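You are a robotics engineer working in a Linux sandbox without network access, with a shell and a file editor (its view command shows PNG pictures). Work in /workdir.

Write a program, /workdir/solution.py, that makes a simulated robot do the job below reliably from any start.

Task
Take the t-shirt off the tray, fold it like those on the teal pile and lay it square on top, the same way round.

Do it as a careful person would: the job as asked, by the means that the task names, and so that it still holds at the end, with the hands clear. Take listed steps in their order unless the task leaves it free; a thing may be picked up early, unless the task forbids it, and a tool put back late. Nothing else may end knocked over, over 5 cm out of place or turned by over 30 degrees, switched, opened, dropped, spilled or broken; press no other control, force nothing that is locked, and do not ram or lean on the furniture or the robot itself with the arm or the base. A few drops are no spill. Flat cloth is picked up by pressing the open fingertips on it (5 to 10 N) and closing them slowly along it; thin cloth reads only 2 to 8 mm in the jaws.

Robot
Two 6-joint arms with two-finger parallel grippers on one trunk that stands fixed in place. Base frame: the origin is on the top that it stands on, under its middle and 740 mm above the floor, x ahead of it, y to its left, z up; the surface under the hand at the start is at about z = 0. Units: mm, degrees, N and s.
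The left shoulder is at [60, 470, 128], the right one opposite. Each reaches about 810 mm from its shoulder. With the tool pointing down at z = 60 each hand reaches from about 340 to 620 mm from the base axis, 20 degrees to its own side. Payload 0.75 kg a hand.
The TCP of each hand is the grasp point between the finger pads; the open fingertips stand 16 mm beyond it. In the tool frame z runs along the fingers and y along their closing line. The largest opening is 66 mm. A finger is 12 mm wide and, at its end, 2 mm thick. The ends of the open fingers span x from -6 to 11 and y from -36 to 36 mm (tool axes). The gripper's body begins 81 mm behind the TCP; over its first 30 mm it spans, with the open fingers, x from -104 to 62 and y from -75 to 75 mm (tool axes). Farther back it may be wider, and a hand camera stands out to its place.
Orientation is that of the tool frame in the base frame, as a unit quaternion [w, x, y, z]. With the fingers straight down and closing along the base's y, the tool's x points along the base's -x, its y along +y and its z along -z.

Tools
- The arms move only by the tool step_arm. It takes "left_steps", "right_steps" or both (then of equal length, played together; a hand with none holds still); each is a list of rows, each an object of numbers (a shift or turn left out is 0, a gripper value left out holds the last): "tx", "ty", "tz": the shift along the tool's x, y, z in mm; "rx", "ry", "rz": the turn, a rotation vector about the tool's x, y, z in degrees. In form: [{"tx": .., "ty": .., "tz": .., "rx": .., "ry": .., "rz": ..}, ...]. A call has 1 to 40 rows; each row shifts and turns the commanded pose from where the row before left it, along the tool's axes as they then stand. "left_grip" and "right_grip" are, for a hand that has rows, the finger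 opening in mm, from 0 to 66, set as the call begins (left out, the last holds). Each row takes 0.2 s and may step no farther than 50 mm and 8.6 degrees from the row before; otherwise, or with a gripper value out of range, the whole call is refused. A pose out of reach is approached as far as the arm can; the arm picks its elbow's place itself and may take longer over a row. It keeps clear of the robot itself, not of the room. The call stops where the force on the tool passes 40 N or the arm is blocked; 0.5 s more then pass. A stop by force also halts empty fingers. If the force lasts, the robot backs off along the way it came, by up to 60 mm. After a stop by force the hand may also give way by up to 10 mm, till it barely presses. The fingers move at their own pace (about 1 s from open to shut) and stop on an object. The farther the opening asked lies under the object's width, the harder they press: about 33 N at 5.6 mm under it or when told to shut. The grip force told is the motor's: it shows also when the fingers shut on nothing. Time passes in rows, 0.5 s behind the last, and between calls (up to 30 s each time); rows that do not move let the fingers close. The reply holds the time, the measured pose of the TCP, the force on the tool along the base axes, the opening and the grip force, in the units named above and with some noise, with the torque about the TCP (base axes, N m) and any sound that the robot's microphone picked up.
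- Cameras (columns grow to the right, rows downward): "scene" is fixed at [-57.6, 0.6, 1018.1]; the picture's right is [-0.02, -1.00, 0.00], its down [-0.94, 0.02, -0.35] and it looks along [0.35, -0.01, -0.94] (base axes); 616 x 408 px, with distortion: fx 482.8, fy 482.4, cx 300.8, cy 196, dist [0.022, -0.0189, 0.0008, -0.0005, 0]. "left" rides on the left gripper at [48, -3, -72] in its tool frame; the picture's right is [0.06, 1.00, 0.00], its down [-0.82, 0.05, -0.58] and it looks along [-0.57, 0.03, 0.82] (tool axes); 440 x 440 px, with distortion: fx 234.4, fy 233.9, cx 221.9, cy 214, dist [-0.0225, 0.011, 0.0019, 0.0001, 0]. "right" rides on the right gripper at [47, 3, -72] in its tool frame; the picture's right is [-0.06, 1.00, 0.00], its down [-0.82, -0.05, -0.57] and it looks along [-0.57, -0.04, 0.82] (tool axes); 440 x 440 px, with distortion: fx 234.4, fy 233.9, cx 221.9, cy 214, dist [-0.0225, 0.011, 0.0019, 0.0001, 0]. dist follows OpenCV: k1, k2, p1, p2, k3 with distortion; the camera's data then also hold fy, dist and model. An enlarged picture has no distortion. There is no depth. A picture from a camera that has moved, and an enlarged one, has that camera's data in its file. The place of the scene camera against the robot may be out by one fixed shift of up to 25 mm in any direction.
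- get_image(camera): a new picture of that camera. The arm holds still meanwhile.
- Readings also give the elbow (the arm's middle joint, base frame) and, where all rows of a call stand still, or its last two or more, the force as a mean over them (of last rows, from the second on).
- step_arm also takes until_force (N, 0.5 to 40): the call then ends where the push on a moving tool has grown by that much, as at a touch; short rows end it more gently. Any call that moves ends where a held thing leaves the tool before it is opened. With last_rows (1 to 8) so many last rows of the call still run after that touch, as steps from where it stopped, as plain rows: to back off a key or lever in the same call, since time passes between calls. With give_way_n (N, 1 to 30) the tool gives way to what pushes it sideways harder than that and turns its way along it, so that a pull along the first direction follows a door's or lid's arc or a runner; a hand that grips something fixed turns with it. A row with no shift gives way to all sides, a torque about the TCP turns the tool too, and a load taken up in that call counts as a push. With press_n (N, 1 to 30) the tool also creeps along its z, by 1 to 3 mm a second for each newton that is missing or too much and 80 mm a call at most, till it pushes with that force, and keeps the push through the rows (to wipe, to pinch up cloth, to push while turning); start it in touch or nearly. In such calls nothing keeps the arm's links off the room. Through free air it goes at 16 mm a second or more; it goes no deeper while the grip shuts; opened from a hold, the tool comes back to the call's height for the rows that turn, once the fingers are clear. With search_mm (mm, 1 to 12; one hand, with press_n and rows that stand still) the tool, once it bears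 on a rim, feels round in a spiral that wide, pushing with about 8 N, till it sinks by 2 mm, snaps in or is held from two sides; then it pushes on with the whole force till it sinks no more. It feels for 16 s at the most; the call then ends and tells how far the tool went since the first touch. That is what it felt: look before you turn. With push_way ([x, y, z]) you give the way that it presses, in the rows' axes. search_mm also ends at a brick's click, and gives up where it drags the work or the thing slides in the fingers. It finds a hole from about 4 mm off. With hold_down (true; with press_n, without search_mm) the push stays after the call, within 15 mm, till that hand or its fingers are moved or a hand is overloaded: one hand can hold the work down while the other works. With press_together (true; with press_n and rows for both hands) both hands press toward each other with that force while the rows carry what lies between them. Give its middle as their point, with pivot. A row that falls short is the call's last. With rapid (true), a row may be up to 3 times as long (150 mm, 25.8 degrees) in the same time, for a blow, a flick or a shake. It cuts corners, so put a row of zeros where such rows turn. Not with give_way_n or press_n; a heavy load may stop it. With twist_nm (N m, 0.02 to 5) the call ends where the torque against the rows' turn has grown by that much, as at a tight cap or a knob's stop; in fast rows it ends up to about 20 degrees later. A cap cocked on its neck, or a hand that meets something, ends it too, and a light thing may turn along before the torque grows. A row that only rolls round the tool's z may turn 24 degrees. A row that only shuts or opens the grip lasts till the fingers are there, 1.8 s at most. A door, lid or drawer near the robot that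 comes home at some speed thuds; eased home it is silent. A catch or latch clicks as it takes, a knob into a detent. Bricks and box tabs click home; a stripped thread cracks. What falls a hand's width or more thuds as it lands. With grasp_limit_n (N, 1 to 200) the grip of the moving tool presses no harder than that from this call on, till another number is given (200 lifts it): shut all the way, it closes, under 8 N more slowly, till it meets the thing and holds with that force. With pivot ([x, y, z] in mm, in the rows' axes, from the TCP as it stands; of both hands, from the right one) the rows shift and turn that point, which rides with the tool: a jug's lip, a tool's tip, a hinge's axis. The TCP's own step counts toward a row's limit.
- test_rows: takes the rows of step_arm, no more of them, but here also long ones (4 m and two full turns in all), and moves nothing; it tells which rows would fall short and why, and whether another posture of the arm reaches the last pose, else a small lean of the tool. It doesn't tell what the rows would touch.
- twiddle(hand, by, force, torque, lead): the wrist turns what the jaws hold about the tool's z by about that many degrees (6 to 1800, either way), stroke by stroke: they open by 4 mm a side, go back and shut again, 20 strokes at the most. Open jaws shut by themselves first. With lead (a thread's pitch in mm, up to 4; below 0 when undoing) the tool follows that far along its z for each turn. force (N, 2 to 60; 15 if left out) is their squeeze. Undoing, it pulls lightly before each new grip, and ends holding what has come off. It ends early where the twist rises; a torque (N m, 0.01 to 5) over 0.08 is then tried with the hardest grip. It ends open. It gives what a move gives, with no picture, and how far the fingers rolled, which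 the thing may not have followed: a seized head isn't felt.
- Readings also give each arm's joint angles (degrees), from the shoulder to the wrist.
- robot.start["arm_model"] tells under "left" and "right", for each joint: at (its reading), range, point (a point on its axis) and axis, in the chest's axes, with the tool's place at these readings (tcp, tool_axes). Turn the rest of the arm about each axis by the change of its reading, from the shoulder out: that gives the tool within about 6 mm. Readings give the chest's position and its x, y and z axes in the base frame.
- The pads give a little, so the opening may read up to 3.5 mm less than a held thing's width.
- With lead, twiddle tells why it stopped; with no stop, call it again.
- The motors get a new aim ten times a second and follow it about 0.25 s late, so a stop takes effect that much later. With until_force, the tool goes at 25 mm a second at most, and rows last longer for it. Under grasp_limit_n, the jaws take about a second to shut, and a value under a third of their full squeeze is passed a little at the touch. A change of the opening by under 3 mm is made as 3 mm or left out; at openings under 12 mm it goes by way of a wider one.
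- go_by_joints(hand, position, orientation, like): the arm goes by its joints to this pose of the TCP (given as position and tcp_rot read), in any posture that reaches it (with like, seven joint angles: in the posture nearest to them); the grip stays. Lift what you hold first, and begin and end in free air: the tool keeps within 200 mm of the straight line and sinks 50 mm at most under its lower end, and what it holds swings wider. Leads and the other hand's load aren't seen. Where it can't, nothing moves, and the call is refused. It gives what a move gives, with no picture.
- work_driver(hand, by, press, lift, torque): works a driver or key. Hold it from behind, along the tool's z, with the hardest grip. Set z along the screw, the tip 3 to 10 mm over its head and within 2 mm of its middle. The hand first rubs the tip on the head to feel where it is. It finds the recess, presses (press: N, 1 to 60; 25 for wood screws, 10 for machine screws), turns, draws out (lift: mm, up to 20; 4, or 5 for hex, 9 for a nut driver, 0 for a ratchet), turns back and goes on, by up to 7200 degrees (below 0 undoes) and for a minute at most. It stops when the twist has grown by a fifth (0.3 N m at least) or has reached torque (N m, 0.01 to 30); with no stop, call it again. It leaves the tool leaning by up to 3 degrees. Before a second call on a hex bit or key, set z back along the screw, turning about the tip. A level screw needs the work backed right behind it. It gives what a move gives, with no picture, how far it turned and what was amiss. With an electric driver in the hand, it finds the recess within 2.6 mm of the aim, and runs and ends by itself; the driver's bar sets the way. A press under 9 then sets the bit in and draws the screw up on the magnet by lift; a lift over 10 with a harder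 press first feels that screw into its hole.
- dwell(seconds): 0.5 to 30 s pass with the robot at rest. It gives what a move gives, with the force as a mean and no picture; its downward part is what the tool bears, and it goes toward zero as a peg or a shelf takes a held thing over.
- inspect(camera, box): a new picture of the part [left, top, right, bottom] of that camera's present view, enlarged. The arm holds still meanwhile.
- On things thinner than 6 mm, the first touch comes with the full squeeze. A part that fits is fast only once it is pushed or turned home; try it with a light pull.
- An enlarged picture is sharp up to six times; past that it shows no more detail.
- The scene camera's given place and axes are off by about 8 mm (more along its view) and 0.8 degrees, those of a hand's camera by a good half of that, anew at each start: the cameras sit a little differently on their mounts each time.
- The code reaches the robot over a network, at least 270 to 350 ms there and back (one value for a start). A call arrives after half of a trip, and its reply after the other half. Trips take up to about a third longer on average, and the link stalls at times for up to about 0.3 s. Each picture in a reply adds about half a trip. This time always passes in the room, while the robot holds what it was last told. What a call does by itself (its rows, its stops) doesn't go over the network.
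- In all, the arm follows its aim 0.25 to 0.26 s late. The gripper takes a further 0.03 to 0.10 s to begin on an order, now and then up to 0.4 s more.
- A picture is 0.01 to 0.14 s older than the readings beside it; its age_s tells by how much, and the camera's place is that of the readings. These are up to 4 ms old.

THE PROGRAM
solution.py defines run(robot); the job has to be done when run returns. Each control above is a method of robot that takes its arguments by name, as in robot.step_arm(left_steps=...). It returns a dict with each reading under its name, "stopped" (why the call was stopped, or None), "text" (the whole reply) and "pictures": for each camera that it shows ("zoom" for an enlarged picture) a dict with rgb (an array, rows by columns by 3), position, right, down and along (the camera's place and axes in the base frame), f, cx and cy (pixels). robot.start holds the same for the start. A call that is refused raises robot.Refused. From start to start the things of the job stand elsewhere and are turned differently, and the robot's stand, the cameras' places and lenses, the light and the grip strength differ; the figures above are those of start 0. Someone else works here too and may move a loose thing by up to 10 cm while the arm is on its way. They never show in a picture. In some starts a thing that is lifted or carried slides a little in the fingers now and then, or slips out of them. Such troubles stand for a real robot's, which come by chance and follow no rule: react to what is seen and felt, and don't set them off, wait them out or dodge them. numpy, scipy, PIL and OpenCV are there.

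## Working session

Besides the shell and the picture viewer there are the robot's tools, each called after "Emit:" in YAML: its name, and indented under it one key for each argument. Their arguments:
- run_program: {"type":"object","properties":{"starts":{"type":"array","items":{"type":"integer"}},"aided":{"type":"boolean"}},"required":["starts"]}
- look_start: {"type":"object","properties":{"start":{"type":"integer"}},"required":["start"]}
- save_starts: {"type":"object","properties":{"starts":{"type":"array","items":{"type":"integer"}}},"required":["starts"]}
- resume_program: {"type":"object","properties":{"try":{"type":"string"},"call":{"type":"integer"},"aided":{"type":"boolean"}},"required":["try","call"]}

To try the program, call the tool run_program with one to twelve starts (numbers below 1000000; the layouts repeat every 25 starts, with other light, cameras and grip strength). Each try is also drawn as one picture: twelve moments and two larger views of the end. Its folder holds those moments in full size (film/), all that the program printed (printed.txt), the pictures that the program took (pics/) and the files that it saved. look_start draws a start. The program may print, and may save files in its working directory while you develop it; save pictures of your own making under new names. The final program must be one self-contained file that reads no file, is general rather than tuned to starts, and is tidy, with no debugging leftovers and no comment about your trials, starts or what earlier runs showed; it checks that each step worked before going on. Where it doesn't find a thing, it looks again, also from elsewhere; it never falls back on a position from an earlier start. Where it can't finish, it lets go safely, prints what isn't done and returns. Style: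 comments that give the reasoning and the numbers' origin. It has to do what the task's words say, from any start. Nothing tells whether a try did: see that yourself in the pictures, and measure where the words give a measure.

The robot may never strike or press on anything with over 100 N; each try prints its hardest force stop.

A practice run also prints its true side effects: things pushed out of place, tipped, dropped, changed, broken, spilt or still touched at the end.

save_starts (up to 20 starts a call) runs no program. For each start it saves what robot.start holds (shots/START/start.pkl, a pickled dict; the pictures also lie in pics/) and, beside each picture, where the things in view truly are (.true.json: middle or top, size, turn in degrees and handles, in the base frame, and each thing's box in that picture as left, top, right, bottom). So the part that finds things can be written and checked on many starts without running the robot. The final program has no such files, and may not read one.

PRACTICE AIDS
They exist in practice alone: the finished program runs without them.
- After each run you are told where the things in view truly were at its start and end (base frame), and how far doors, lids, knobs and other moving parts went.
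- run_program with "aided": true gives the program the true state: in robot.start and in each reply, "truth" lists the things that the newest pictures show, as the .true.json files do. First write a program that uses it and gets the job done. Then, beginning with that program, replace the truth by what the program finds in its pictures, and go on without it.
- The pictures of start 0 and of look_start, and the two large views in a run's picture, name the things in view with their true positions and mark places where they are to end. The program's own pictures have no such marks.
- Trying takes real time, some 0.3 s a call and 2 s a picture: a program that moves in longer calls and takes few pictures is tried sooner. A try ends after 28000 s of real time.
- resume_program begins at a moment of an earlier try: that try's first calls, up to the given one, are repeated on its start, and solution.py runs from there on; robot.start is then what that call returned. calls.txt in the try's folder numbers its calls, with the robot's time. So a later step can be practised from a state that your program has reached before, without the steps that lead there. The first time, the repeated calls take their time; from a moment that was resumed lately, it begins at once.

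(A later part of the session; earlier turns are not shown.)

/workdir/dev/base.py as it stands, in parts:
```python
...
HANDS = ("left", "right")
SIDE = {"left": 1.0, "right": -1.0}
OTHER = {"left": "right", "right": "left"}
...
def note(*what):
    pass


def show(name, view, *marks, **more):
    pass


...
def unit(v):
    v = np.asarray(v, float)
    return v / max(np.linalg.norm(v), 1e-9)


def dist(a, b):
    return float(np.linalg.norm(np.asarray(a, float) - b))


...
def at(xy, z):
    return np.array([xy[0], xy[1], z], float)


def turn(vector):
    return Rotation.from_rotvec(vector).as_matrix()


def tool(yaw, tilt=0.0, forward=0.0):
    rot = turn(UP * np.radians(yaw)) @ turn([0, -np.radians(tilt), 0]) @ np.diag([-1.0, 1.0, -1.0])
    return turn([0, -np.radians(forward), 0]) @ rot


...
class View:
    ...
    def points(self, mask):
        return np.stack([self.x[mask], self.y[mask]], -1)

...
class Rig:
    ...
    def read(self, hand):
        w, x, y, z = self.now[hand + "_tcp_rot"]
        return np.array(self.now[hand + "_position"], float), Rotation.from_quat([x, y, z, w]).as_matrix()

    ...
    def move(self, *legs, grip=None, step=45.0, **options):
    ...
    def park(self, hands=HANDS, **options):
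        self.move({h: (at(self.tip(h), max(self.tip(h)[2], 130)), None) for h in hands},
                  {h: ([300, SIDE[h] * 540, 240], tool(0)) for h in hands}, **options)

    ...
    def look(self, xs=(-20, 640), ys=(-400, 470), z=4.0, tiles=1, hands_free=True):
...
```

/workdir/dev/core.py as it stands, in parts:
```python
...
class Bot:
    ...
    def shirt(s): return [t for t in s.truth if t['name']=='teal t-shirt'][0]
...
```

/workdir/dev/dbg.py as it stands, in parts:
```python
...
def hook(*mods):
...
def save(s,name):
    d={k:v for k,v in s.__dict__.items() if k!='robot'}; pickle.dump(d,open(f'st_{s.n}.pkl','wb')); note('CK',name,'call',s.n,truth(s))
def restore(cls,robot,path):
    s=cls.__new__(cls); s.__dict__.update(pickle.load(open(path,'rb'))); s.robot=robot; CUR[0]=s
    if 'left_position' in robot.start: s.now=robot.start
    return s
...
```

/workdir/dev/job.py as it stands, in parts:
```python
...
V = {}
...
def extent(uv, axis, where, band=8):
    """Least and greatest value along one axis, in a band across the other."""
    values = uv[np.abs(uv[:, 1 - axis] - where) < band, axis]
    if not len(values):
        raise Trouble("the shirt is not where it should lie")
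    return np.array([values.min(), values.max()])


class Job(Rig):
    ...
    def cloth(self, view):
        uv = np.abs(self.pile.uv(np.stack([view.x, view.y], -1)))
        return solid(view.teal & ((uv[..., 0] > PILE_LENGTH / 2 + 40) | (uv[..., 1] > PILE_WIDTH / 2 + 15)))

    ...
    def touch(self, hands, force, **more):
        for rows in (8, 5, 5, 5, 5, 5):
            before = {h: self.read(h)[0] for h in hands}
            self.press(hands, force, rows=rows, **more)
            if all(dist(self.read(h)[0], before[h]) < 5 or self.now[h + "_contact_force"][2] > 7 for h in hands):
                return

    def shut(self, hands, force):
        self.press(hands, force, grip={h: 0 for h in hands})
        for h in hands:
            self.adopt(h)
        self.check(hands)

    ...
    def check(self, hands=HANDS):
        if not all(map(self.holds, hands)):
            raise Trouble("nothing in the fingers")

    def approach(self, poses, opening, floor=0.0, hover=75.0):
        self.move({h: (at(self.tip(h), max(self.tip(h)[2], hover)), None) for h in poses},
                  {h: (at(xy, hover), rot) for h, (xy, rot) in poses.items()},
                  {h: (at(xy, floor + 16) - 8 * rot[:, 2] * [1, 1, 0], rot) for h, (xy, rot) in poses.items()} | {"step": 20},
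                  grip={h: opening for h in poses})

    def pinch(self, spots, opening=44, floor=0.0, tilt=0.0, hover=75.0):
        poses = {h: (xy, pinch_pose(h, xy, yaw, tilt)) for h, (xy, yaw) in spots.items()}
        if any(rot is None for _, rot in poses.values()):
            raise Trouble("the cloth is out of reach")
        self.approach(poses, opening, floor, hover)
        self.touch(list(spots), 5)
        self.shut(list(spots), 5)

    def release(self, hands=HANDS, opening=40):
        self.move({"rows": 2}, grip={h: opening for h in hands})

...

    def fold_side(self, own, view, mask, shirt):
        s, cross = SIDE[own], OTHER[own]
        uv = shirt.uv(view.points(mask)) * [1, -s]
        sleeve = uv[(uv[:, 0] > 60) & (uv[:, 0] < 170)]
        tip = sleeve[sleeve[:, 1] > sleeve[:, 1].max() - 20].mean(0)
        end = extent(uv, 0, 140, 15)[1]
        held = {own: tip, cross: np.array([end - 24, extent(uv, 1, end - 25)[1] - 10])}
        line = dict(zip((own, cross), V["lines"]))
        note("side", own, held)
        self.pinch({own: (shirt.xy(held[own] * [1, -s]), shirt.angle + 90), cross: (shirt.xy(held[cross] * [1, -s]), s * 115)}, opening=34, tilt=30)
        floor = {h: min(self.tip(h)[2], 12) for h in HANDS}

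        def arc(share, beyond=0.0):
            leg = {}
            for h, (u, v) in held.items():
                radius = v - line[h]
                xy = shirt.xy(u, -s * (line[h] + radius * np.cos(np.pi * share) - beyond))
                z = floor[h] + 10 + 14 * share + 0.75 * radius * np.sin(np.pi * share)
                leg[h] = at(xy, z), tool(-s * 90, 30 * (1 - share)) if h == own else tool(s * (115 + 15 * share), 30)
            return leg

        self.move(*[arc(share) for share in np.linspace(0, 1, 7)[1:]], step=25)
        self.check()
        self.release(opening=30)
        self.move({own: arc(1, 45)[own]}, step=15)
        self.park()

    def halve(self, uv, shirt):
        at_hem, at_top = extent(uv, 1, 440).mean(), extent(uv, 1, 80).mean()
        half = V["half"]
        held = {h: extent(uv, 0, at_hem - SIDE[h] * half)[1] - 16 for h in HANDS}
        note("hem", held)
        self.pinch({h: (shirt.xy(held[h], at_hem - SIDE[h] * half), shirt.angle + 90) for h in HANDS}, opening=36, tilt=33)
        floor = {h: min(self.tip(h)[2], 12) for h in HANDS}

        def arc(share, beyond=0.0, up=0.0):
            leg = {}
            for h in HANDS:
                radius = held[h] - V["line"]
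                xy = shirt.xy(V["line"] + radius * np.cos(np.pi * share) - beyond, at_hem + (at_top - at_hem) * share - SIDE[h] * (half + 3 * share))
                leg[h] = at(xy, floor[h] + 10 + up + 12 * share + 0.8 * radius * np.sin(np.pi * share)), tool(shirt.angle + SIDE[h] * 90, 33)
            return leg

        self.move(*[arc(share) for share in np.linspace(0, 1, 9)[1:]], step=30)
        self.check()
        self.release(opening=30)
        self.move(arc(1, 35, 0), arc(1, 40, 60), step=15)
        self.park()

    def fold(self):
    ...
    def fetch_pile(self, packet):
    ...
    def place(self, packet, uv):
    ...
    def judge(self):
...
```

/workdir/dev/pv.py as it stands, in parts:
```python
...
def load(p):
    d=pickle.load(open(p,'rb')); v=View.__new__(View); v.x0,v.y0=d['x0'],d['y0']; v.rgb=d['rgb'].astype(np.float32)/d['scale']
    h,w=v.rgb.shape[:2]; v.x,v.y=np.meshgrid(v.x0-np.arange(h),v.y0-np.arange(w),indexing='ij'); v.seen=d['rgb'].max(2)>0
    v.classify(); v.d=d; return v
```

```bash
cd /workdir; cat dev/dbg.py dev/t7.py dev/t6.py dev/mock.py dev/sheet.py dev/crop.py dev/ev.sh; cd dev; time python3 t7.py | sort -r | paste - - - -
```

```text
"""development hooks: logging, drawings, checkpoints"""
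import os,time,pickle,glob,numpy as np,cv2
T0=time.time(); CUR=[None]
np.set_printoptions(precision=1,suppress=True,linewidth=200)
def start_no(): return int(os.getcwd().split('start')[-1].split('_')[0])
def note(*a):
    r=CUR[0]
    with open('log.txt','a') as f: print(f"[{r.n} {r.now['clock']:.0f}s {time.time()-T0:.0f}r]" if r else '',*a,file=f)
def show(name,view,*marks,lines=(),mask=None):
    os.makedirs('dbg',exist_ok=True); r=CUR[0]; stem=f'dbg/{r.n:03d}_{name}'
    im=view.rgb*(110/max(np.median(view.rgb[view.seen]),1e-3)); im=np.clip(im,0,255).astype(np.uint8).copy()
    pickle.dump(dict(rgb=np.clip(view.rgb*(1 if view.rgb.max()>20 else 100),0,255).astype(np.uint8),x0=view.x0,y0=view.y0,truth=r.truth,tips={h:r.tip(h) for h in r.goal},scale=1 if view.rgb.max()>20 else 100),open(stem+'.pkl','wb'))
    P=lambda p:tuple(int(v) for v in view.px(np.asarray(p,float)[:2]))
    for a in range(-100,700,100):
        for b in range(-600,900,100): cv2.drawMarker(im,P([a,b]),(255,255,255) if b else (0,0,0),0,6)
    if mask is not None: cv2.drawContours(im,cv2.findContours(mask.astype(np.uint8),cv2.RETR_EXTERNAL,1)[0],-1,(255,0,255),1)
    for l in lines: cv2.polylines(im,[np.int32(view.px(np.asarray(l)[:,:2]).round())],True,(255,255,0),1)
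    for m in marks: cv2.circle(im,P(m),7,(255,0,0),2)
    for t in r.truth or []:
        if t['name']=='teal t-shirt':
            for s,p in zip('HHSSN',t['own_corners']+[t['neck']]):
                if p[2]<70: cv2.putText(im,s,(P(p)[0]-6,P(p)[1]+6),0,.6,(255,255,255),2)
    cv2.imwrite(stem+'.png',im[:,:,::-1])
def hook(*mods):
    for m in mods: m.note=note; m.show=show
    Rig=mods[0].Rig; old=Rig.call; init=Rig.__init__
    def __init__(s,robot):
        s.n=0; s.truth=robot.start.get('truth'); CUR[0]=s; init(s,robot)
    def call(s,name,**k):
        r=old(s,name,**k); s.n+=1
        if r.get('truth'): s.truth=r['truth']
        if name=='step_arm':
            x=[l for l in r['text'].split('\n') if not l.startswith(('left_','right_','chest','clock')) and 'joints allow' not in l]
            note('  ',*[f"{h[0]} {s.where(h)[0]} F{np.array(r[h+'_contact_force'])} g{r[h+'_finger_gap']}/{r[h+'_finger_force']:.0f}" for h in ('left','right') if h+'_steps' in k],*x)
        return r
    Rig.__init__=__init__; Rig.call=call
def save(s,name):
    d={k:v for k,v in s.__dict__.items() if k!='robot'}; pickle.dump(d,open(f'st_{s.n}.pkl','wb')); note('CK',name,'call',s.n,truth(s))
def restore(cls,robot,path):
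    s=cls.__new__(cls); s.__dict__.update(pickle.load(open(path,'rb'))); s.robot=robot; CUR[0]=s
    if 'left_position' in robot.start: s.now=robot.start
    return s
def truth(s):
    t=[t for t in s.truth or [] if t['name']=='teal t-shirt']
    return str({k:t[0].get(k) for k in ('own_corners','neck','lies_open','top_z')}).replace('.0','') if t else ''
from pv import *
import glob,shape
for f in sorted(glob.glob('/workdir/runs/02[2-5]*/dbg/*diag.pkl')):
    v=load(f); m=solid(v.teal&(v.y<440)); t=[t for t in v.d['truth'] if t['name']=='teal t-shirt'][0]; c=np.array(t['own_corners'])[:,:2]
    o=Outline(v,m); held=''.join('HHSSN'[np.argmin(np.linalg.norm(np.r_[c,[t['neck'][:2]]]-v.d['tips'][h][:2],axis=1))] for h in HANDS)
    fits=[(o.fit(('shoulder','sleeve','armpit'),8,s),s) for s in (1,-1)]; fr,s=max(fits,key=lambda a:a[0].score)
    tip=fr.xy(112,s*268); e=np.linalg.norm(c-tip,axis=1); A='right' if (fr.xy(0,0)-tip)[1]<0 else 'left'
    print(f"{fr.score:.2f}",f[15:-9].replace('_start',' ').replace('dbg/',''),held,'HHSS'[e.argmin()]+str(int(e.min())),A[0],int(dist(tip,v.d['tips'][A][:2])),'C' if o.hem_corner() else '')
from mock import *
import os; os.chdir('/tmp/mock_start21'); open('log.txt','w')
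import job,shape,dbg; from job import *
dbg.hook(base,shape,job)
base.fingertip_pixel=lambda cam,tcp,rot: project(cam,tcp+rot@TIP)
V.update(lift=620,lines=(125,122),half=70,line=236,scoop=(35,46,8),held=24,tries=6,**{'from':-40})
D='/workdir/runs/024_start21/dbg/'
m=Mock(int(sys.argv[1])); j=Job(m); j.calibrate()
def scene(*p,pile=(10,420)):
    m.clear(); m.put(D+'135_pile.pkl',pile); [m.put(x) for x in p]
scene(D+'025_heap.pkl'); j.find_pile(); j.lift_heap(25)
scene(D+'042_state.pkl'); m.tray(265,-170); j.clear_tray()
j.lays=j.misses=0
scene(D+'042_state.pkl'); j.flatten_once(0)
scene('/workdir/runs/024_start7/dbg/080_diag.pkl'); j.shake_out(([300,100],0))
scene(D+'055_diag.pkl'); j.shake_out(([300,100],0))
scene(D+'067_state.pkl'); j.flatten_once(0)
scene(D+'078_state.pkl'); v=j.flatten_once(0)
fs,hv=j.fold_side,j.halve
def a(*x): fs(*x); scene(); m.put(D+('119' if x[0]=='right' else '110')+'_side.pkl',(0,30))
def b(*x): hv(*x); scene(); m.put(D+'128_packet.pkl',(0,30))
j.fold_side,j.halve=a,b; src=open('/workdir/dev/job.py').read()
pk=j.fold()
pp=j.push_pile
def c(g): pp(g); scene(pile=(10,int(g[1]-162)))
j.push_pile=c
j.fetch_pile(pk[0]); j.place(*pk); m.clear(); m.put(D+'147_placed.pkl',(10,30)); j.judge(); j.return_pile(66)
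m.tray(265,-170); j.return_tray()
"""A kinematic stand-in for the robot that shows recorded top views; only for catching programming errors."""
import sys,pickle,glob,os; sys.path.insert(0,'/workdir/dev')
import numpy as np,cv2
from scipy.spatial.transform import Rotation as R
import base
from base import View,project
class Mock:
    class Refused(Exception): pass
    def __init__(s,start=21):
        s.start=pickle.load(open(f'/workdir/shots/{start}/start.pkl','rb')); s.st=dict(s.start); s.pose={}; s.mount={}
        for h in ('left','right'):
            w,x,y,z=s.start[h+'_tcp_rot']; p,r=np.array(s.start[h+'_position'],float),R.from_quat([x,y,z,w]).as_matrix(); s.pose[h]=[p,r]
            c=s.start['pictures'][h]; s.mount[h]=dict(c,position=r.T@(np.array(c['position'])-p),**{k:r.T@np.array(c[k]) for k in ('right','down','along')})
        rng=np.random.default_rng(0); n=cv2.GaussianBlur(rng.normal(size=(1100,1700)),(0,0),4)*100
        s.bg=np.clip(np.array([170,130,85])*(1+n[...,None]/100),0,255).astype(np.uint8); s.world=s.bg.copy(); s.calls=0
    def clear(s): s.world=s.bg.copy()
    def put(s,pkl,shift=(0,0),only_teal=True):
        d=pickle.load(open(sorted(glob.glob(pkl))[-1],'rb')); im=d['rgb']; f=im.astype(float)
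        m=(f[...,1]>1.25*f[...,0])&(f[...,2]>1.15*f[...,0])
        from scipy import ndimage
        m=ndimage.binary_fill_holes(base.largest(m)) if only_teal else im.max(2)>0
        r,c=np.nonzero(m); s.world[(r+900-d['x0']-shift[0]).astype(int),(c+950-d['y0']-shift[1]).astype(int)]=im[m]
    def tray(s,x,y): s.world[900-x-165:900-x+165,950-y-130:950-y+130]=(170,165,155)
    def render(s,c):
        H,W=c['rgb'].shape[:2]; u,v=np.meshgrid(np.arange(W),np.arange(H)); ray=((u-c['cx'])/c['f'])[...,None]*c['right']+((v-c['cy'])/c['f'])[...,None]*c['down']+c['along']
        p=c['position']+ray*((15-c['position'][2])/np.minimum(ray[...,2],-.01))[...,None]
        c={k:v for k,v in c.items() if k not in('dist','fy')}; c['rgb']=cv2.remap(s.world,(950-p[...,1]).astype('f'),(900-p[...,0]).astype('f'),cv2.INTER_LINEAR,borderMode=cv2.BORDER_REFLECT); return c
    def get_image(s,camera):
        if camera=='scene': c=s.start['pictures']['scene']
        else:
            p,r=s.pose[camera]; m=s.mount[camera]; c=dict(m,position=p+r@m['position'],**{k:r@m[k] for k in ('right','down','along')})
        return dict(pictures={camera:s.render(c)},text='',stopped=None)
    def inspect(s,camera,box):
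        c=s.start['pictures']['scene']; k=2
        return dict(pictures={'zoom':s.render(dict(c,f=c['f']*k,cx=(c['cx']-box[0])*k,cy=(c['cy']-box[1])*k,rgb=np.zeros(((box[3]-box[1])*k,(box[2]-box[0])*k,3))))},text='',stopped=None)
    def step_arm(s,**k):
        import json; json.dumps(k); s.calls+=1; st=dict(s.st,text='',stopped=None,clock=s.calls)
        for h in ('left','right'):
            assert h+'_grip' not in k or h+'_steps' in k
            assert 1<=len(k.get(h+'_steps',[0]))<=40
            for row in k.get(h+'_steps',[]):
                t=np.array([row[a] for a in('tx','ty','tz')]); w=np.array([row[a] for a in('rx','ry','rz')]); assert np.linalg.norm(t)<=50 and np.linalg.norm(w)<=8.6
                p,r=s.pose[h]; s.pose[h]=[p+r@t,r@R.from_rotvec(np.radians(w)).as_matrix()]
            p,r=s.pose[h]; x,y,z,w=R.from_matrix(r).as_quat(); st[h+'_position']=list(p); st[h+'_tcp_rot']=[w,x,y,z]
            if h+'_grip' in k: st[h+'_finger_gap']=max(k[h+'_grip'],3)
        s.st=st; return st
import sys,glob,cv2,numpy as np,os
pat=sys.argv[2] if len(sys.argv)>2 else '*'
H=int(sys.argv[3]) if len(sys.argv)>3 else 400
fs=[]
for r in sys.argv[1].split(','):
  for run in sorted(glob.glob(f'/workdir/runs/{r}*' if '_' not in r else f'/workdir/runs/{r}')):
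    fs+=sorted(set(f for p in pat.split(',') for f in glob.glob(f'{run}/{p}.png' if '/' in p else f'{run}/pics/{p}.png')))
fs=[f for f in fs if not os.path.basename(f).startswith('000_')]
rows=[];cur=[];w=0
for f in fs:
    im=cv2.imread(f); im=cv2.resize(im,(int(im.shape[1]*H/im.shape[0]),H),interpolation=cv2.INTER_AREA)
    im=cv2.convertScaleAbs(im,alpha=min(1.6,135/np.percentile(im,70)))
    cv2.putText(im,f.split('start')[1].split('/')[0]+':'+os.path.basename(f)[:-4],(4,16),0,.55,(0,255,255),2)
    if w+im.shape[1]>1850: rows.append(cur);cur=[];w=0
    cur.append(im);w+=im.shape[1]
rows.append(cur); rows=[np.hstack(r) for r in rows]; W=max(r.shape[1] for r in rows)
cv2.imwrite('/workdir/v.png',np.vstack([np.pad(r,((0,0),(0,W-r.shape[1]),(0,0))) for r in rows]))
import sys,glob,cv2,numpy as np,os,pickle
# crop.py runs patterns height x0 x1 y0 y1
H=int(sys.argv[3]); x0,x1,y0,y1=map(int,sys.argv[4:8]); ims=[]
for r in sys.argv[1].split(','):
  for run in sorted(glob.glob(f'/workdir/runs/{r}*' if '_' not in r else f'/workdir/runs/{r}')):
    for f in sorted(set(f for p in sys.argv[2].split(',') for f in glob.glob(f'{run}/dbg/{p}.png'))):
        d=pickle.load(open(f[:-3]+'pkl','rb')); im=cv2.imread(f)
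        im=cv2.warpAffine(im,np.float32([[1,0,y1-d['y0']],[0,1,x1-d['x0']]]),(y1-y0,x1-x0))
        im=cv2.resize(im,(int(im.shape[1]*H/im.shape[0]),H),interpolation=cv2.INTER_AREA); im=cv2.convertScaleAbs(im,alpha=1.45)
        cv2.putText(im,f.split('start')[1].split('/')[0]+':'+os.path.basename(f)[:-4],(2,14),0,.5,(0,0,255),2); ims.append(im)
n=max(1,min(len(ims),1850//ims[0].shape[1])); ims+=[ims[0]*0]*(-len(ims)%n)
cv2.imwrite('/workdir/v.png',np.vstack([np.hstack(ims[i:i+n]) for i in range(0,len(ims),n)]))
# ev.sh run pattern
for d in $(ls -d runs/$1_start* | sort -V); do echo -n "== ${d##*start}: "; grep -E "$2" $d/log.txt | grep -v 'raise' | sed 's/{.own.*//; s/ [0-9]*s [0-9]*r\]/]/g; s/\(\.[0-9]\)[0-9]*/\1/g; s/ call [0-9]* //; s/np.float64//g' | cut -c1-${3:-90} | tr '\n' '|'; echo; done
0.90 25 1/062 HS S14 r 479 	0.89 25 74/092 SH S17 l 502 	0.88 25 3/062 HS S18 r 476 	0.88 25 28/062 HS S15 r 483 
0.88 23 1/056 HS S18 r 447 	0.87 25 7/062 HS S13 r 488 	0.87 24 28/054 HS S21 r 494 	0.86 25 21/137 HS S15 r 433 
0.86 25 21/082 HN S10 r 310 C	0.86 25 15/061 HN S18 r 279 	0.85 25 0/061 HS S22 r 521 	0.85 24 18/055 HN S19 r 295 C
0.85 24 15/052 HS S21 r 485 	0.84 25 18/062 HS S20 r 479 	0.84 24 18/130 HS S25 r 501 	0.84 23 7/056 HN S6 r 291 
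0.83 22 18/084 HS S13 r 467 	0.82 23 21/056 HN S16 r 304 	0.81 25 13/061 HS S29 r 468 	0.81 24 7/055 HN S7 r 303 C
0.81 24 3/053 HS S28 r 490 	0.81 24 21/055 HS S24 r 492 	0.81 23 7/100 SH S15 l 429 	0.80 25 74/069 HN S16 r 283 C
0.80 24 9/054 HS S27 r 480 	0.79 24 7/080 HN H8 r 410 C	0.79 24 24/094 HS S23 r 488 	0.78 24 22/052 HS S41 r 481 
0.77 23 22/056 HS S25 r 470 	0.77 22 3/052 HS S40 r 465 	0.76 23 0/056 HS S30 r 459 	0.76 22 15/052 HS S29 r 478 
0.76 22 13/098 SS H47 r 482 C	0.75 23 13/118 SS H17 r 290 C	0.74 25 9/061 HN S40 r 292 	0.74 24 18/080 HN H9 r 448 C
0.74 24 13/052 HS S39 r 498 	0.74 23 28/101 SS H9 r 530 C	0.74 23 22/138 SH S16 l 409 C	0.74 23 15/056 HS S29 r 477 
0.74 23 13/056 HS S28 r 468 	0.72 22 13/052 HS S48 r 469 	0.71 24 3/102 HS S17 r 448 	0.70 25 74/121 HS S28 l 478 
0.70 25 15/116 HN S24 l 484 C	0.70 24 0/055 HN S20 r 284 	0.70 22 22/052 HS S52 r 473 	0.69 25 74/150 HS S9 r 493 
0.69 24 7/105 HN H10 r 419 C	0.69 23 24/056 HS S51 r 490 	0.69 22 9/052 HS S48 r 466 	0.69 22 24/106 SH S51 l 422 
0.69 22 1/052 HS S24 r 455 	0.68 23 28/056 HN H26 r 479 	0.68 23 18/126 SH S30 l 422 	0.68 22 7/052 HS S42 r 457 
0.68 22 24/052 HS S59 r 490 	0.68 22 21/052 HN H15 r 470 	0.68 22 0/052 HS S58 r 447 	0.67 24 1/053 HS S22 r 480 
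0.67 23 3/056 HS S34 r 472 	0.67 23 24/126 SS H91 r 503 C	0.67 23 21/100 HN H47 l 308 C	0.65 25 25/142 NH S76 r 359 
0.65 25 21/061 HN S11 r 316 	0.65 24 0/106 HS S29 r 497 	0.65 23 24/082 NH H27 l 396 C	0.65 22 7/110 SH S20 l 419 
0.64 24 24/053 HS S41 r 497 	0.64 23 0/116 SH H15 r 326 C	0.63 25 9/082 HS H22 r 419 C	0.63 23 7/126 SH S26 l 449 
0.63 23 18/082 NH H29 l 403 C	0.62 25 9/136 NH S9 l 318 	0.62 24 0/080 HN H15 r 437 C	0.62 23 9/056 HS S51 r 445 
0.61 23 3/082 NH S61 l 353 	0.61 23 15/118 SH H25 l 369 C	0.61 23 13/156 HN S15 r 304 	0.61 22 18/052 HS S86 l 390 
0.60 23 15/082 SH S68 r 353 C	0.60 22 7/088 SH S20 l 360 	0.59 24 7/131 HS S74 l 452 C	0.59 23 18/056 HS S25 l 439 
0.58 23 9/126 SH H78 l 362 	0.57 22 28/052 HS S52 r 472 	0.56 24 18/105 HN H11 l 285 	0.56 23 9/082 SH S109 r 313 C
0.56 23 22/082 NH H10 r 289 	0.55 23 13/082 NH S176 r 327 	0.54 23 3/126 SH S69 r 327 	0.54 23 28/140 SH H33 l 414 
0.53 23 1/082 NH H24 l 350 C			
real	0m22.702s
user	0m22.660s
sys	0m0.258s
```

```bash
cd /workdir; python3 dev/crop.py 025_start1,025_start13,025_start18,025_start28 '*side,*packet,*placed' 420 40 590 -210 330
```

```text
(no output)
```

View /workdir/v.png

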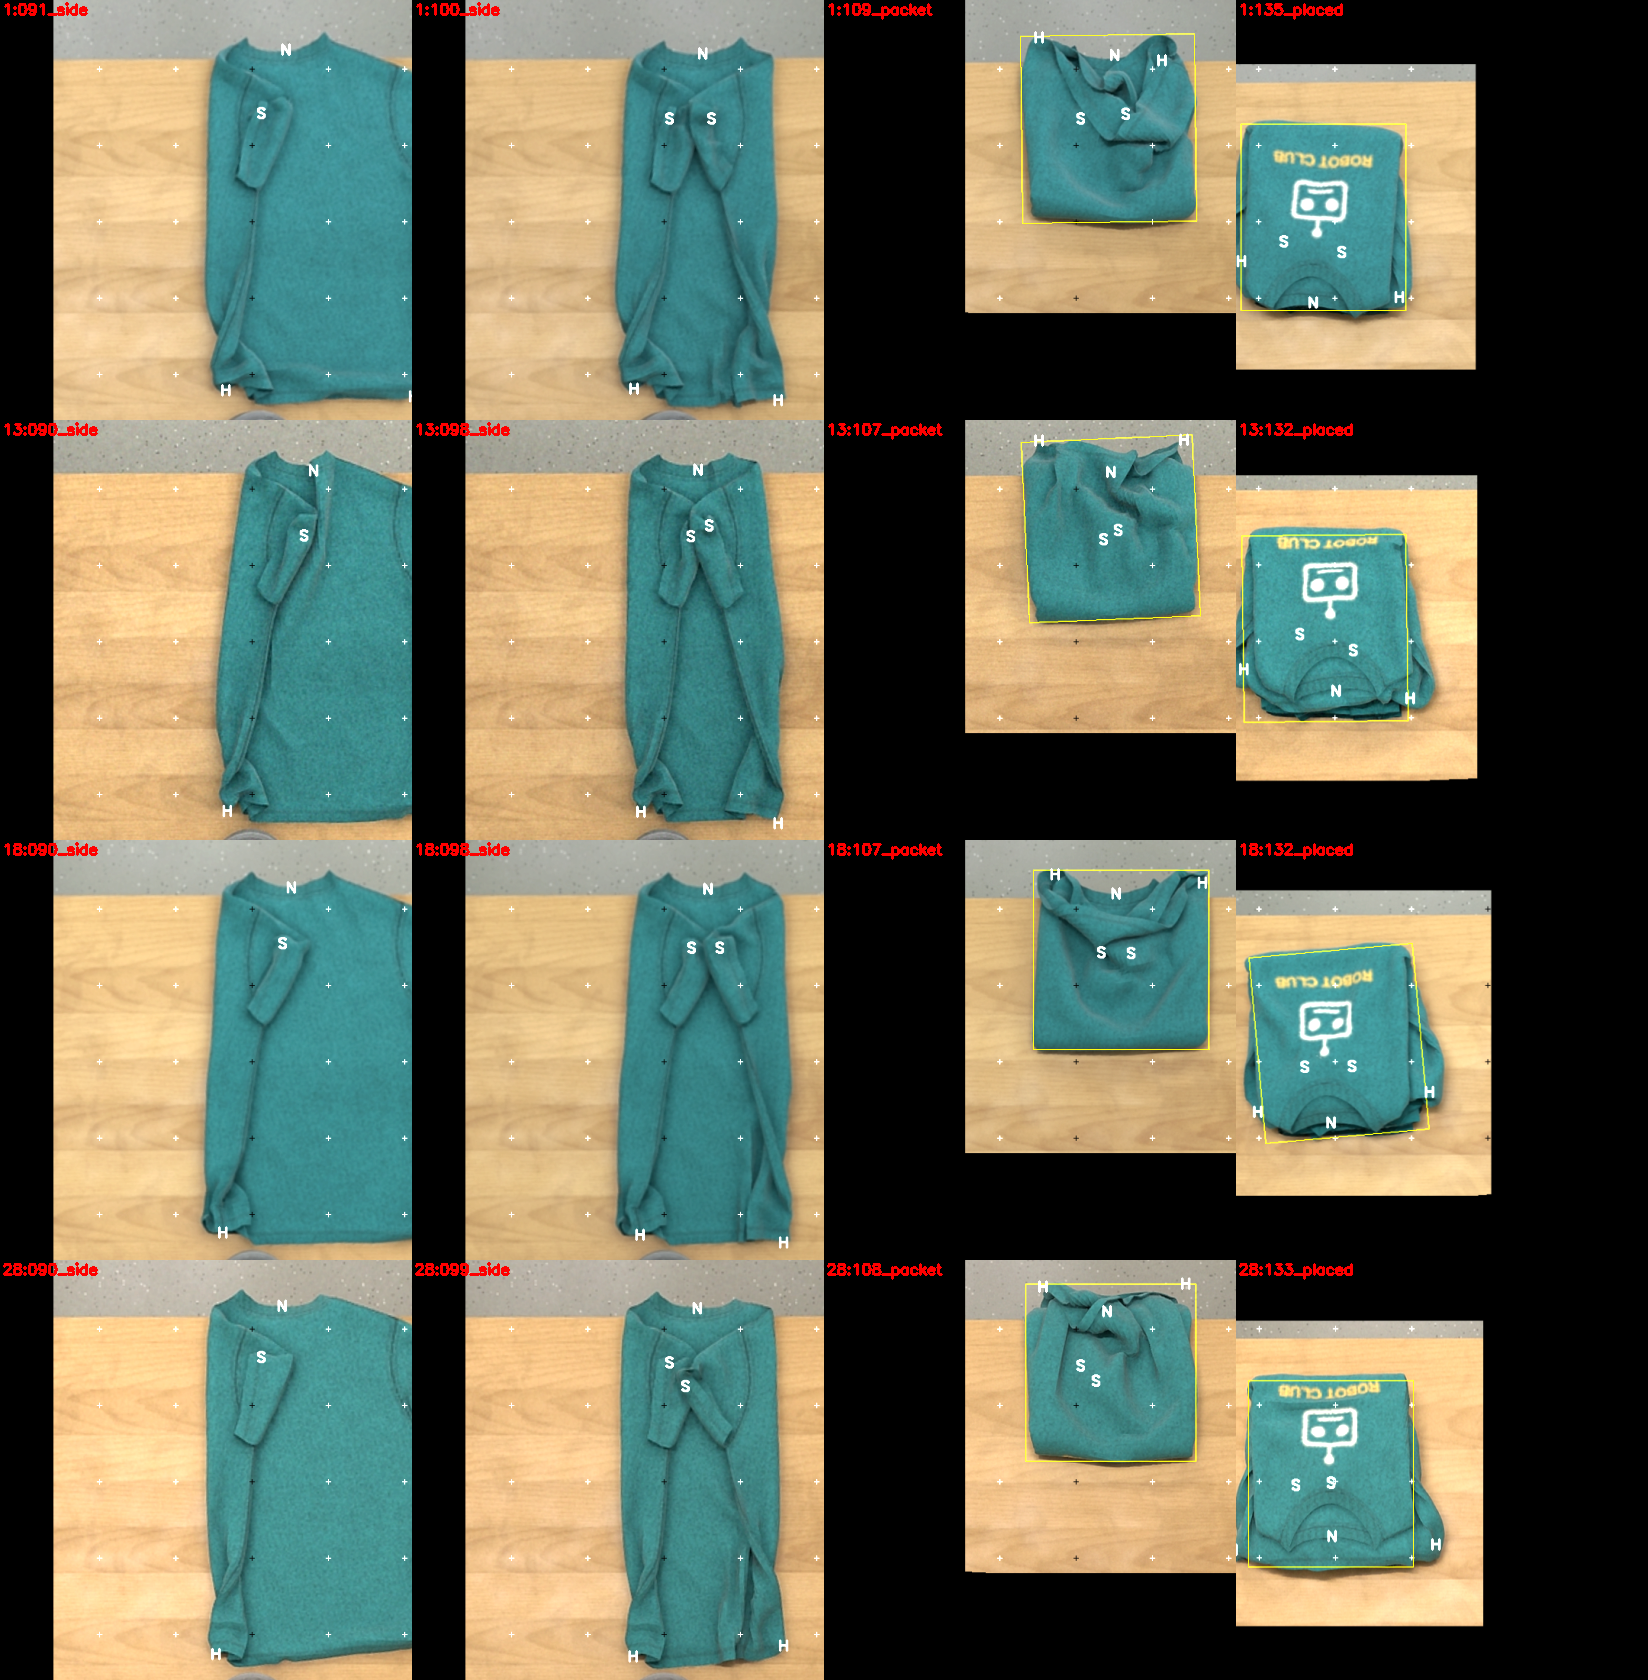

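```bash
cd /workdir; for s in 1 13 18 28; do echo == $s; ls runs/025_start$s/*.pkl; grep -nE "ready|side|TS|judge|packet|strip" runs/025_start$s/log.txt | cut -c1-420; done; sed -n 78,86p runs/025_start1/calls.txt | cut -c1-200
```

```text
== 1
runs/025_start1/st_109.pkl
runs/025_start1/st_124.pkl
runs/025_start1/st_135.pkl
runs/025_start1/st_152.pkl
runs/025_start1/st_49.pkl
70:[83 199s 1259r] ready? [[36.0, 472.0], [19.0, 470.0], [33.0, 473.0]] [343.4 344.4 349.2] [210.9 243.9]
71:[83 199s 1259r] side left {'left': array([ 93.8, 198.3]), 'right': array([449. , 162.8])}
79:[91 226s 1380r] side right {'right': array([108.8, 228.2]), 'left': array([455.9, 160.3])}
88:[100 256s 1532r] strip [[-93.0, 98.0], [-100.0, 97.0], [-106.0, 99.0], [-114.0, 88.0], [-110.0, 102.0]] [190.4 196.1 204.4 201.1 212.8]
98:[109 286s 1696r] packet [421.8 -42.6] 0.7 [244.8 227.8] fill 0.87 fold [np.float64(238.0), np.float64(246.0), np.float64(245.0)] edges [[-116.0, 102.0], [-113.0, 101.0], [-107.0, 107.0]]
128:[135 361s 1999r] judge [36.7  3.8] 3235 [75.  -5.8] 651 [-125.7 -129.6] [133.3 133.5]
129:[135 361s 1999r] TS [{'name': 'teal t-shirt', 'centre': [317.0, 220.0, 53.0], 'corners': [[429.0, 318.0, 54.0], [211.0, 326.0, 21.0], [195.0, 105.0, 34.0], [417.0, 113.0, 52.0]], 'top_z': 74.0, 'own_corners': [[201.0, 116.0, 35.0], [248.0, 323.0, 29.0], [274.0, 267.0, 54.0], [260.0, 191.0, 58.0]], 'lies_open': 0.32, 'neck': [194.0, 229.0, 43.0]}] [([308.0, 215.0, 31.0], 89.0), ([302.0, 215.0, 10.0], 89.0)]
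== 13
runs/025_start13/st_107.pkl
runs/025_start13/st_122.pkl
runs/025_start13/st_132.pkl
runs/025_start13/st_148.pkl
runs/025_start13/st_48.pkl
69:[82 206s 1383r] ready? [[34.0, 478.0], [16.0, 482.0], [35.0, 478.0]] [344.2 342.2 342.2] [223.6 232.4]
70:[82 206s 1383r] side left {'left': array([ 96.8, 211.2]), 'right': array([455.6, 162.6])}
78:[90 234s 1513r] side right {'right': array([103.8, 217.6]), 'left': array([460.3, 158.4])}
86:[98 267s 1683r] strip [[-95.0, 82.0], [-99.0, 90.0], [-102.0, 102.0], [-103.0, 96.0], [-95.0, 98.0]] [177.  188.1 204.1 199.1 193. ]
96:[107 294s 1796r] packet [447.8 -45.6] 2.5 [236.8 224.5] fill 0.91 fold [np.float64(223.0), np.float64(222.0), np.float64(217.0)] edges [[-117.0, 105.0], [-116.0, 106.0], [-110.0, 103.0]]
125:[132 363s 2075r] judge [71.8 -6.4] 2944 [112.4   5.4] 592 [-116.8 -139.1] [133.1 129.8]
126:[132 363s 2075r] TS [{'name': 'teal t-shirt', 'centre': [338.0, 207.0, 52.0], 'corners': [[442.0, 111.0, 45.0], [442.0, 309.0, 53.0], [240.0, 338.0, 32.0], [216.0, 84.0, 26.0]], 'top_z': 78.0, 'own_corners': [[225.0, 102.0, 17.0], [263.0, 320.0, 36.0], [309.0, 246.0, 55.0], [288.0, 176.0, 54.0]], 'lies_open': 0.31, 'neck': [235.0, 199.0, 54.0]}] [([317.0, 212.0, 31.0], 92.0), ([306.0, 209.0, 10.0], 91.0)]
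== 18
runs/025_start18/st_107.pkl
runs/025_start18/st_122.pkl
runs/025_start18/st_132.pkl
runs/025_start18/st_148.pkl
runs/025_start18/st_49.pkl
69:[82 216s 1338r] ready? [[33.0, 473.0], [18.0, 482.0], [32.0, 480.0]] [344.1 342.1 343. ] [228.7 229.4]
70:[82 216s 1338r] side left {'left': array([ 99.2, 216.6]), 'right': array([450.2, 162.5])}
78:[90 244s 1445r] side right {'right': array([105.4, 213.9]), 'left': array([461.7, 155.6])}
86:[98 271s 1585r] strip [[-96.0, 99.0], [-103.0, 102.0], [-111.0, 108.0], [-116.0, 103.0], [-116.0, 110.0]] [195.  205.1 219.  219.1 226.1]
96:[107 302s 1752r] packet [433.5 -59. ] 0.0 [235. 230.] fill 0.91 fold [np.float64(237.0), np.float64(236.0), np.float64(234.0)] edges [[-104.0, 114.0], [-109.0, 116.0], [-112.0, 115.0]]
125:[132 373s 2038r] judge [45.6 14.3] 2826 [83.4  4.5] 689 [-119.2 -136.9] [134.8 132.6]
126:[132 373s 2038r] TS [{'name': 'teal t-shirt', 'centre': [338.0, 206.0, 52.0], 'corners': [[450.0, 110.0, 47.0], [430.0, 320.0, 56.0], [226.0, 310.0, 18.0], [245.0, 70.0, 36.0]], 'top_z': 79.0, 'own_corners': [[260.0, 77.0, 29.0], [234.0, 302.0, 20.0], [293.0, 240.0, 55.0], [294.0, 178.0, 60.0]], 'lies_open': 0.32, 'neck': [220.0, 206.0, 44.0]}] [([326.0, 196.0, 31.0], 97.0), ([314.0, 198.0, 10.0], 94.0)]
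== 28
runs/025_start28/st_108.pkl
runs/025_start28/st_123.pkl
runs/025_start28/st_133.pkl
runs/025_start28/st_149.pkl
runs/025_start28/st_49.pkl
69:[82 210s 1391r] ready? [[34.0, 468.0], [19.0, 475.0], [31.0, 470.0]] [349.2 349.2 352.2] [228.6 252.1]
70:[82 210s 1391r] side left {'left': array([ 97.3, 216.2]), 'right': array([444.6, 168.7])}
78:[90 234s 1515r] side right {'right': array([115.8, 238.3]), 'left': array([451.3, 167.3])}
87:[99 261s 1642r] strip [[-97.0, 100.0], [-101.0, 102.0], [-102.0, 103.0], [-99.0, 98.0], [-98.0, 106.0]] [197.1 203.2 205.2 197.1 204. ]
97:[108 289s 1802r] packet [443.  -45.5] 0.0 [232. 223.] fill 0.89 fold [np.float64(216.0), np.float64(227.0), np.float64(222.0)] edges [[-109.0, 106.0], [-107.0, 112.0], [-104.0, 109.0]]
126:[133 367s 2156r] judge [70.4  1.8] 3185 [109.3  -0.1] 915 [-120.3 -145.7] [133.9 132.9]
127:[133 367s 2156r] TS [{'name': 'teal t-shirt', 'centre': [332.0, 207.0, 50.0], 'corners': [[442.0, 108.0, 57.0], [435.0, 312.0, 52.0], [205.0, 346.0, 4.0], [210.0, 64.0, 7.0]], 'top_z': 74.0, 'own_corners': [[217.0, 69.0, 2.0], [210.0, 335.0, 3.0], [295.0, 252.0, 51.0], [298.0, 206.0, 48.0]], 'lies_open': 0.35, 'neck': [228.0, 205.0, 55.0]}] [([315.0, 204.0, 31.0], 92.0), ([306.0, 201.0, 10.0], 92.0)]
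78 191.8 s step_arm
79 193.6 s step_arm
80 195.1 s step_arm
81 198.9 s step_arm
82 199.2 s inspect
83 199.7 s inspect
84 205.4 s step_arm
85 207.8 s step_arm
86 214.7 s step_arm
```

```bash
cd /workdir; python3 dev/crop.py 025_start1,025_start13,025_start18 '08[23]_state' 560 40 590 -350 250; python3 - <<'E'
import pickle,glob
for f in sorted(glob.glob('/workdir/runs/025_start*/dbg/08[23]_state.pkl')):
    d=pickle.load(open(f,'rb')); t=[t for t in d['truth'] if t['name']=='teal t-shirt'][0]; print(f[15:],t['own_corners'],t['neck'],t['lies_open'])
E
```

```text
25_start0/dbg/083_state.pkl [[86.0, -232.0, 2.0], [59.0, 118.0, 6.0], [455.0, 172.0, 9.0], [468.0, -263.0, 9.0]] [533.0, -45.0, -5.0] 0.92
25_start1/dbg/083_state.pkl [[83.0, -211.0, 1.0], [77.0, 107.0, 9.0], [459.0, 136.0, 3.0], [455.0, -283.0, 3.0]] [530.0, -52.0, -6.0] 0.91
25_start13/dbg/082_state.pkl [[78.0, -228.0, 2.0], [83.0, 111.0, 17.0], [459.0, 141.0, 2.0], [466.0, -259.0, 3.0]] [532.0, -53.0, -5.0] 0.91
25_start18/dbg/082_state.pkl [[72.0, -223.0, 2.0], [79.0, 114.0, 8.0], [467.0, 146.0, 8.0], [462.0, -269.0, 10.0]] [533.0, -57.0, -7.0] 0.91
25_start28/dbg/082_state.pkl [[93.0, -224.0, 2.0], [84.0, 122.0, 2.0], [473.0, 153.0, 4.0], [433.0, -290.0, 12.0]] [536.0, -47.0, -7.0] 0.92
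25_start3/dbg/083_state.pkl [[82.0, -229.0, 2.0], [75.0, 120.0, 2.0], [478.0, 137.0, 5.0], [452.0, -221.0, 28.0]] [535.0, -55.0, -8.0] 0.9
25_start7/dbg/082_state.pkl [[90.0, -228.0, 2.0], [65.0, 120.0, 10.0], [467.0, 158.0, 5.0], [474.0, -254.0, 6.0]] [534.0, -42.0, -7.0] 0.93
```

View /workdir/v.png

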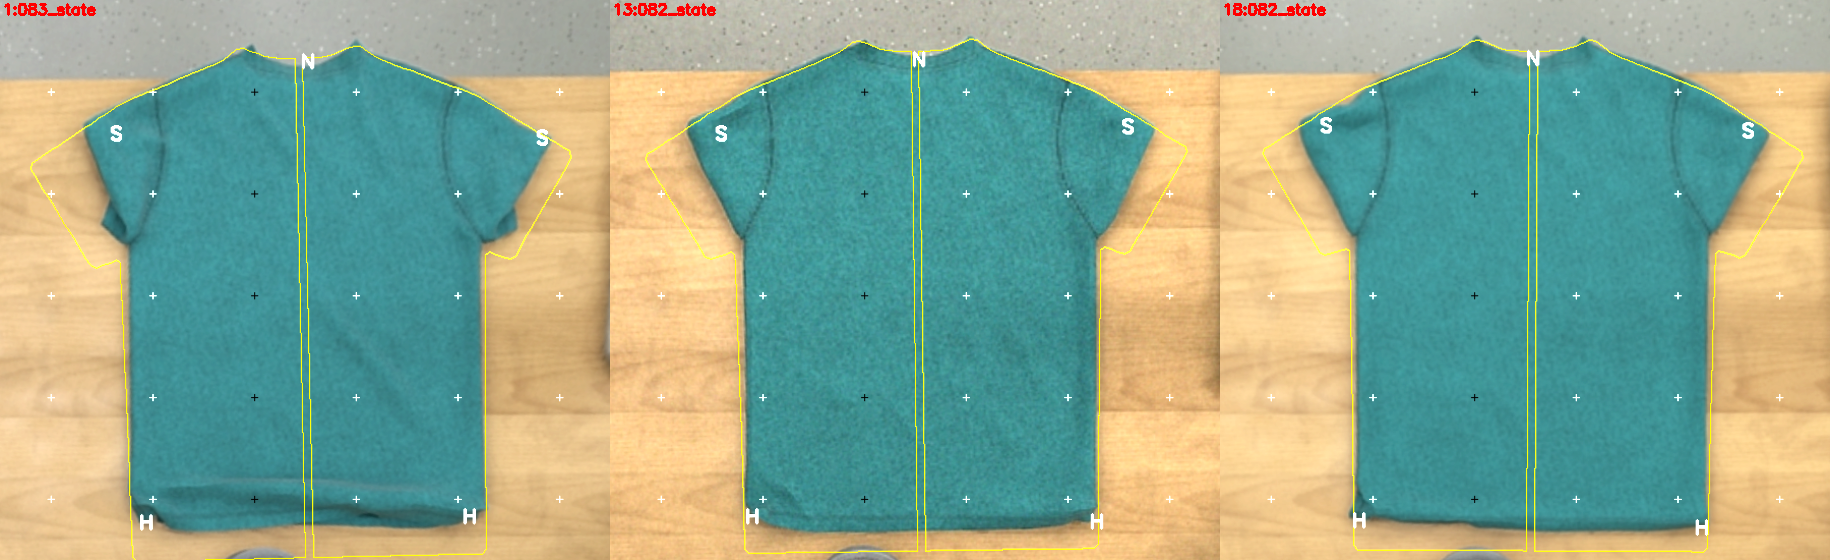

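```bash
cd /workdir; cp dev/job.py dev/job_025.py; python3 - <<'E'
s=open('dev/job.py').read()
a=s.index('    def fold_side(self'); b=s.index('    def halve(self')
s=s[:a]+'''    def fold_side(self, own, view, mask, shirt):
        s, cross = SIDE[own], OTHER[own]
        uv = shirt.uv(view.points(mask)) * [1, -s]
        sleeve = uv[(uv[:, 0] > 60) & (uv[:, 0] < 170)]
        tip = sleeve[sleeve[:, 1] > sleeve[:, 1].max() - 20].mean(0)
        end = extent(uv, 0, 140, 15)[1]
        held = {own: tip, cross: np.array([end - 26, extent(uv, 1, end - 25)[1] - 10])}
        line = dict(zip((own, cross), V["lines"]))
        note("side", own, held)
        self.pinch({own: (shirt.xy(held[own] * [1, -s]), shirt.angle + 90), cross: (shirt.xy(held[cross] * [1, -s]), s * 115)}, opening=34, tilt=30)
        floor = {h: min(self.tip(h)[2], 12) for h in HANDS}

        def arc(share, beyond=0.0):
            leg = {}
            for h, (u, v) in held.items():
                radius = v - line[h]
                xy = shirt.xy(u, -s * (line[h] + radius * np.cos(np.pi * share) - beyond))
                z = floor[h] + 10 + 14 * share + 0.75 * radius * np.sin(np.pi * share)
                leg[h] = at(xy, z), tool(-s * 90, 30 * (1 - share)) if h == own else tool(s * (115 + 15 * share), 30)
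            return leg

        self.move(*[arc(share) for share in np.linspace(0, 1, 7)[1:]], step=25)
        self.check()
        self.release(opening=30)
        self.move({own: arc(1, 45)[own]}, step=15)
        self.park()

    def flip(self, hand, start, end, rots, opening):
        """Pinch at start and carry it on a low arc to end, the fold rolling along behind."""
        self.approach({hand: (start, rots(0))}, opening)
        self.touch([hand], 5)
        self.shut([hand], 5)
        floor, radius = min(self.tip(hand)[2], 12), dist(start, end) / 2

        def arc(share, beyond=0.0):
            xy = start + unit(end - start) * (radius * (1 - np.cos(np.pi * share)) + beyond)
            return {hand: (at(xy, floor + 10 + V.get("drop", 10) * share + 0.75 * radius * np.sin(np.pi * share)), rots(share))}

        self.move(*[arc(share) for share in np.linspace(0, 1, 7)[1:]], step=25)
        self.check([hand])
        self.release([hand], V.get("let", 30))
        self.move(arc(1, V.get("wipe", 30)), step=15)
        self.park([hand])

    def fold_sleeve(self, hand, view, mask, shirt):
        s = SIDE[hand]
        uv = shirt.uv(view.points(mask)) * [1, -s]
        sleeve = uv[(uv[:, 0] > 60) & (uv[:, 0] < 170)]
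        u, v = sleeve[sleeve[:, 1] > sleeve[:, 1].max() - 20].mean(0)
        self.flip(hand, shirt.xy(u, -s * v), shirt.xy(u, -s * (2 * V["lines"][0] - v)), lambda share: tool(-s * 90, 30 * (1 - share)), 34)

    def fold_hem(self, hand, view, mask, shirt):
        s = SIDE[hand]
        uv = shirt.uv(view.points(mask)) * [1, -s]
        u = extent(uv, 0, 140, 15)[1] - V.get("up", 30)
        v = extent(uv, 1, u)[1] - V.get("in", 10)
        self.flip(hand, shirt.xy(u, -s * v), shirt.xy(u, -s * (2 * V["lines"][1] - v)),
                  lambda share: turn([s * np.radians(V.get("roll", 20)) * share, 0, 0]) @ tool(0, -20), 34)

'''+s[b:]
s=s.replace('''        for h in HANDS:
            self.fold_side(h, view, mask, shirt)
            view = self.look(ys=(-400, 260))
            mask = self.cloth(view)
            show("side", view)
''','''        for h in HANDS:
            for step in V["steps"]:
                getattr(self, "fold_" + step)(h, view, mask, shirt)
                view = self.look(ys=(-400, 260))
                mask = self.cloth(view)
                show("side", view)
''')
open('dev/job.py','w').write(s)
E
cat > solution.py <<'E'
import sys,traceback,json,glob; sys.path.insert(0,'/workdir/dev')
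import base,shape,job,dbg
from job import *
dbg.hook(base,shape,job)
def run(robot):
    try: go(robot)
    except Exception: dbg.note(traceback.format_exc()[-700:])
def go(robot):
    V.update(lift=560,half=62,line=240,scoop=(0,44,-10),held=24,tries=6,**{'from':-25})
    V.update(json.load(open('/workdir/dev/V.json')))
    j=dbg.restore(Job,robot,'/workdir/runs/025_start18/st_49.pkl'); j.n=81; dbg.note(V)
    pk=j.fold(); dbg.save(j,'half')
    if V.get('stop'): return
    j.fetch_pile(pk[0]); dbg.save(j,'pile')
    j.place(*pk); j.judge()
    dbg.note('TS',[t for t in j.truth if t['name']=='teal t-shirt'],[(t['centre'],t['yaw']) for t in j.truth if 'folded' in t['name']]); dbg.save(j,'placed')
E
echo '{"steps":["sleeve","hem"],"lines":[127,102]}' > dev/V.json; sed -n 78,84p runs/025_start18/calls.txt
```

```text
78 210.2 s step_arm
79 211.6 s step_arm
80 215.6 s step_arm
81 216.0 s inspect
82 216.5 s inspect
83 222.3 s step_arm
84 224.8 s step_arm
```

Emit:
resume_program:
  try: "025_start18"
  call: 80
  aided: true

```text
start 18: the program ran to its end; ended at 252 s after 14 calls; force stops 0; side effects: club shirt is still touched; picture: runs/026_start18/film.png
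truly, at the start (base frame, mm): teal t-shirt middle [297.0, -144.0, 32.0], its own corners (two of the hem, then the upper outer ends) [[401.0, -189.0, 6.0], [295.0, -84.0, 5.0], [297.0, -103.0, 24.0], [337.0, -224.0, 5.0]], the middle of its top edge [228.0, -128.0, 9.0], 21% lying open; folded teal t-shirt middle [321.0, 583.0, 31.0], turned 91.0 degrees; folded teal t-shirt middle [313.0, 578.0, 10.0], turned 89.0 degrees; laundry tray middle [295.0, -145.0, 11.0], turned 93.0 degrees
truly, at the end (base frame, mm): teal t-shirt middle [321.0, -77.0, 6.0], its own corners (two of the hem, then the upper outer ends) [[71.0, -220.0, 2.0], [93.0, 2.0, 26.0], [451.0, -39.0, 15.0], [462.0, -269.0, 10.0]], the middle of its top edge [532.0, -58.0, -10.0], 74% lying open; laundry tray middle [351.0, -488.0, 11.0], turned 93.0 degrees
```

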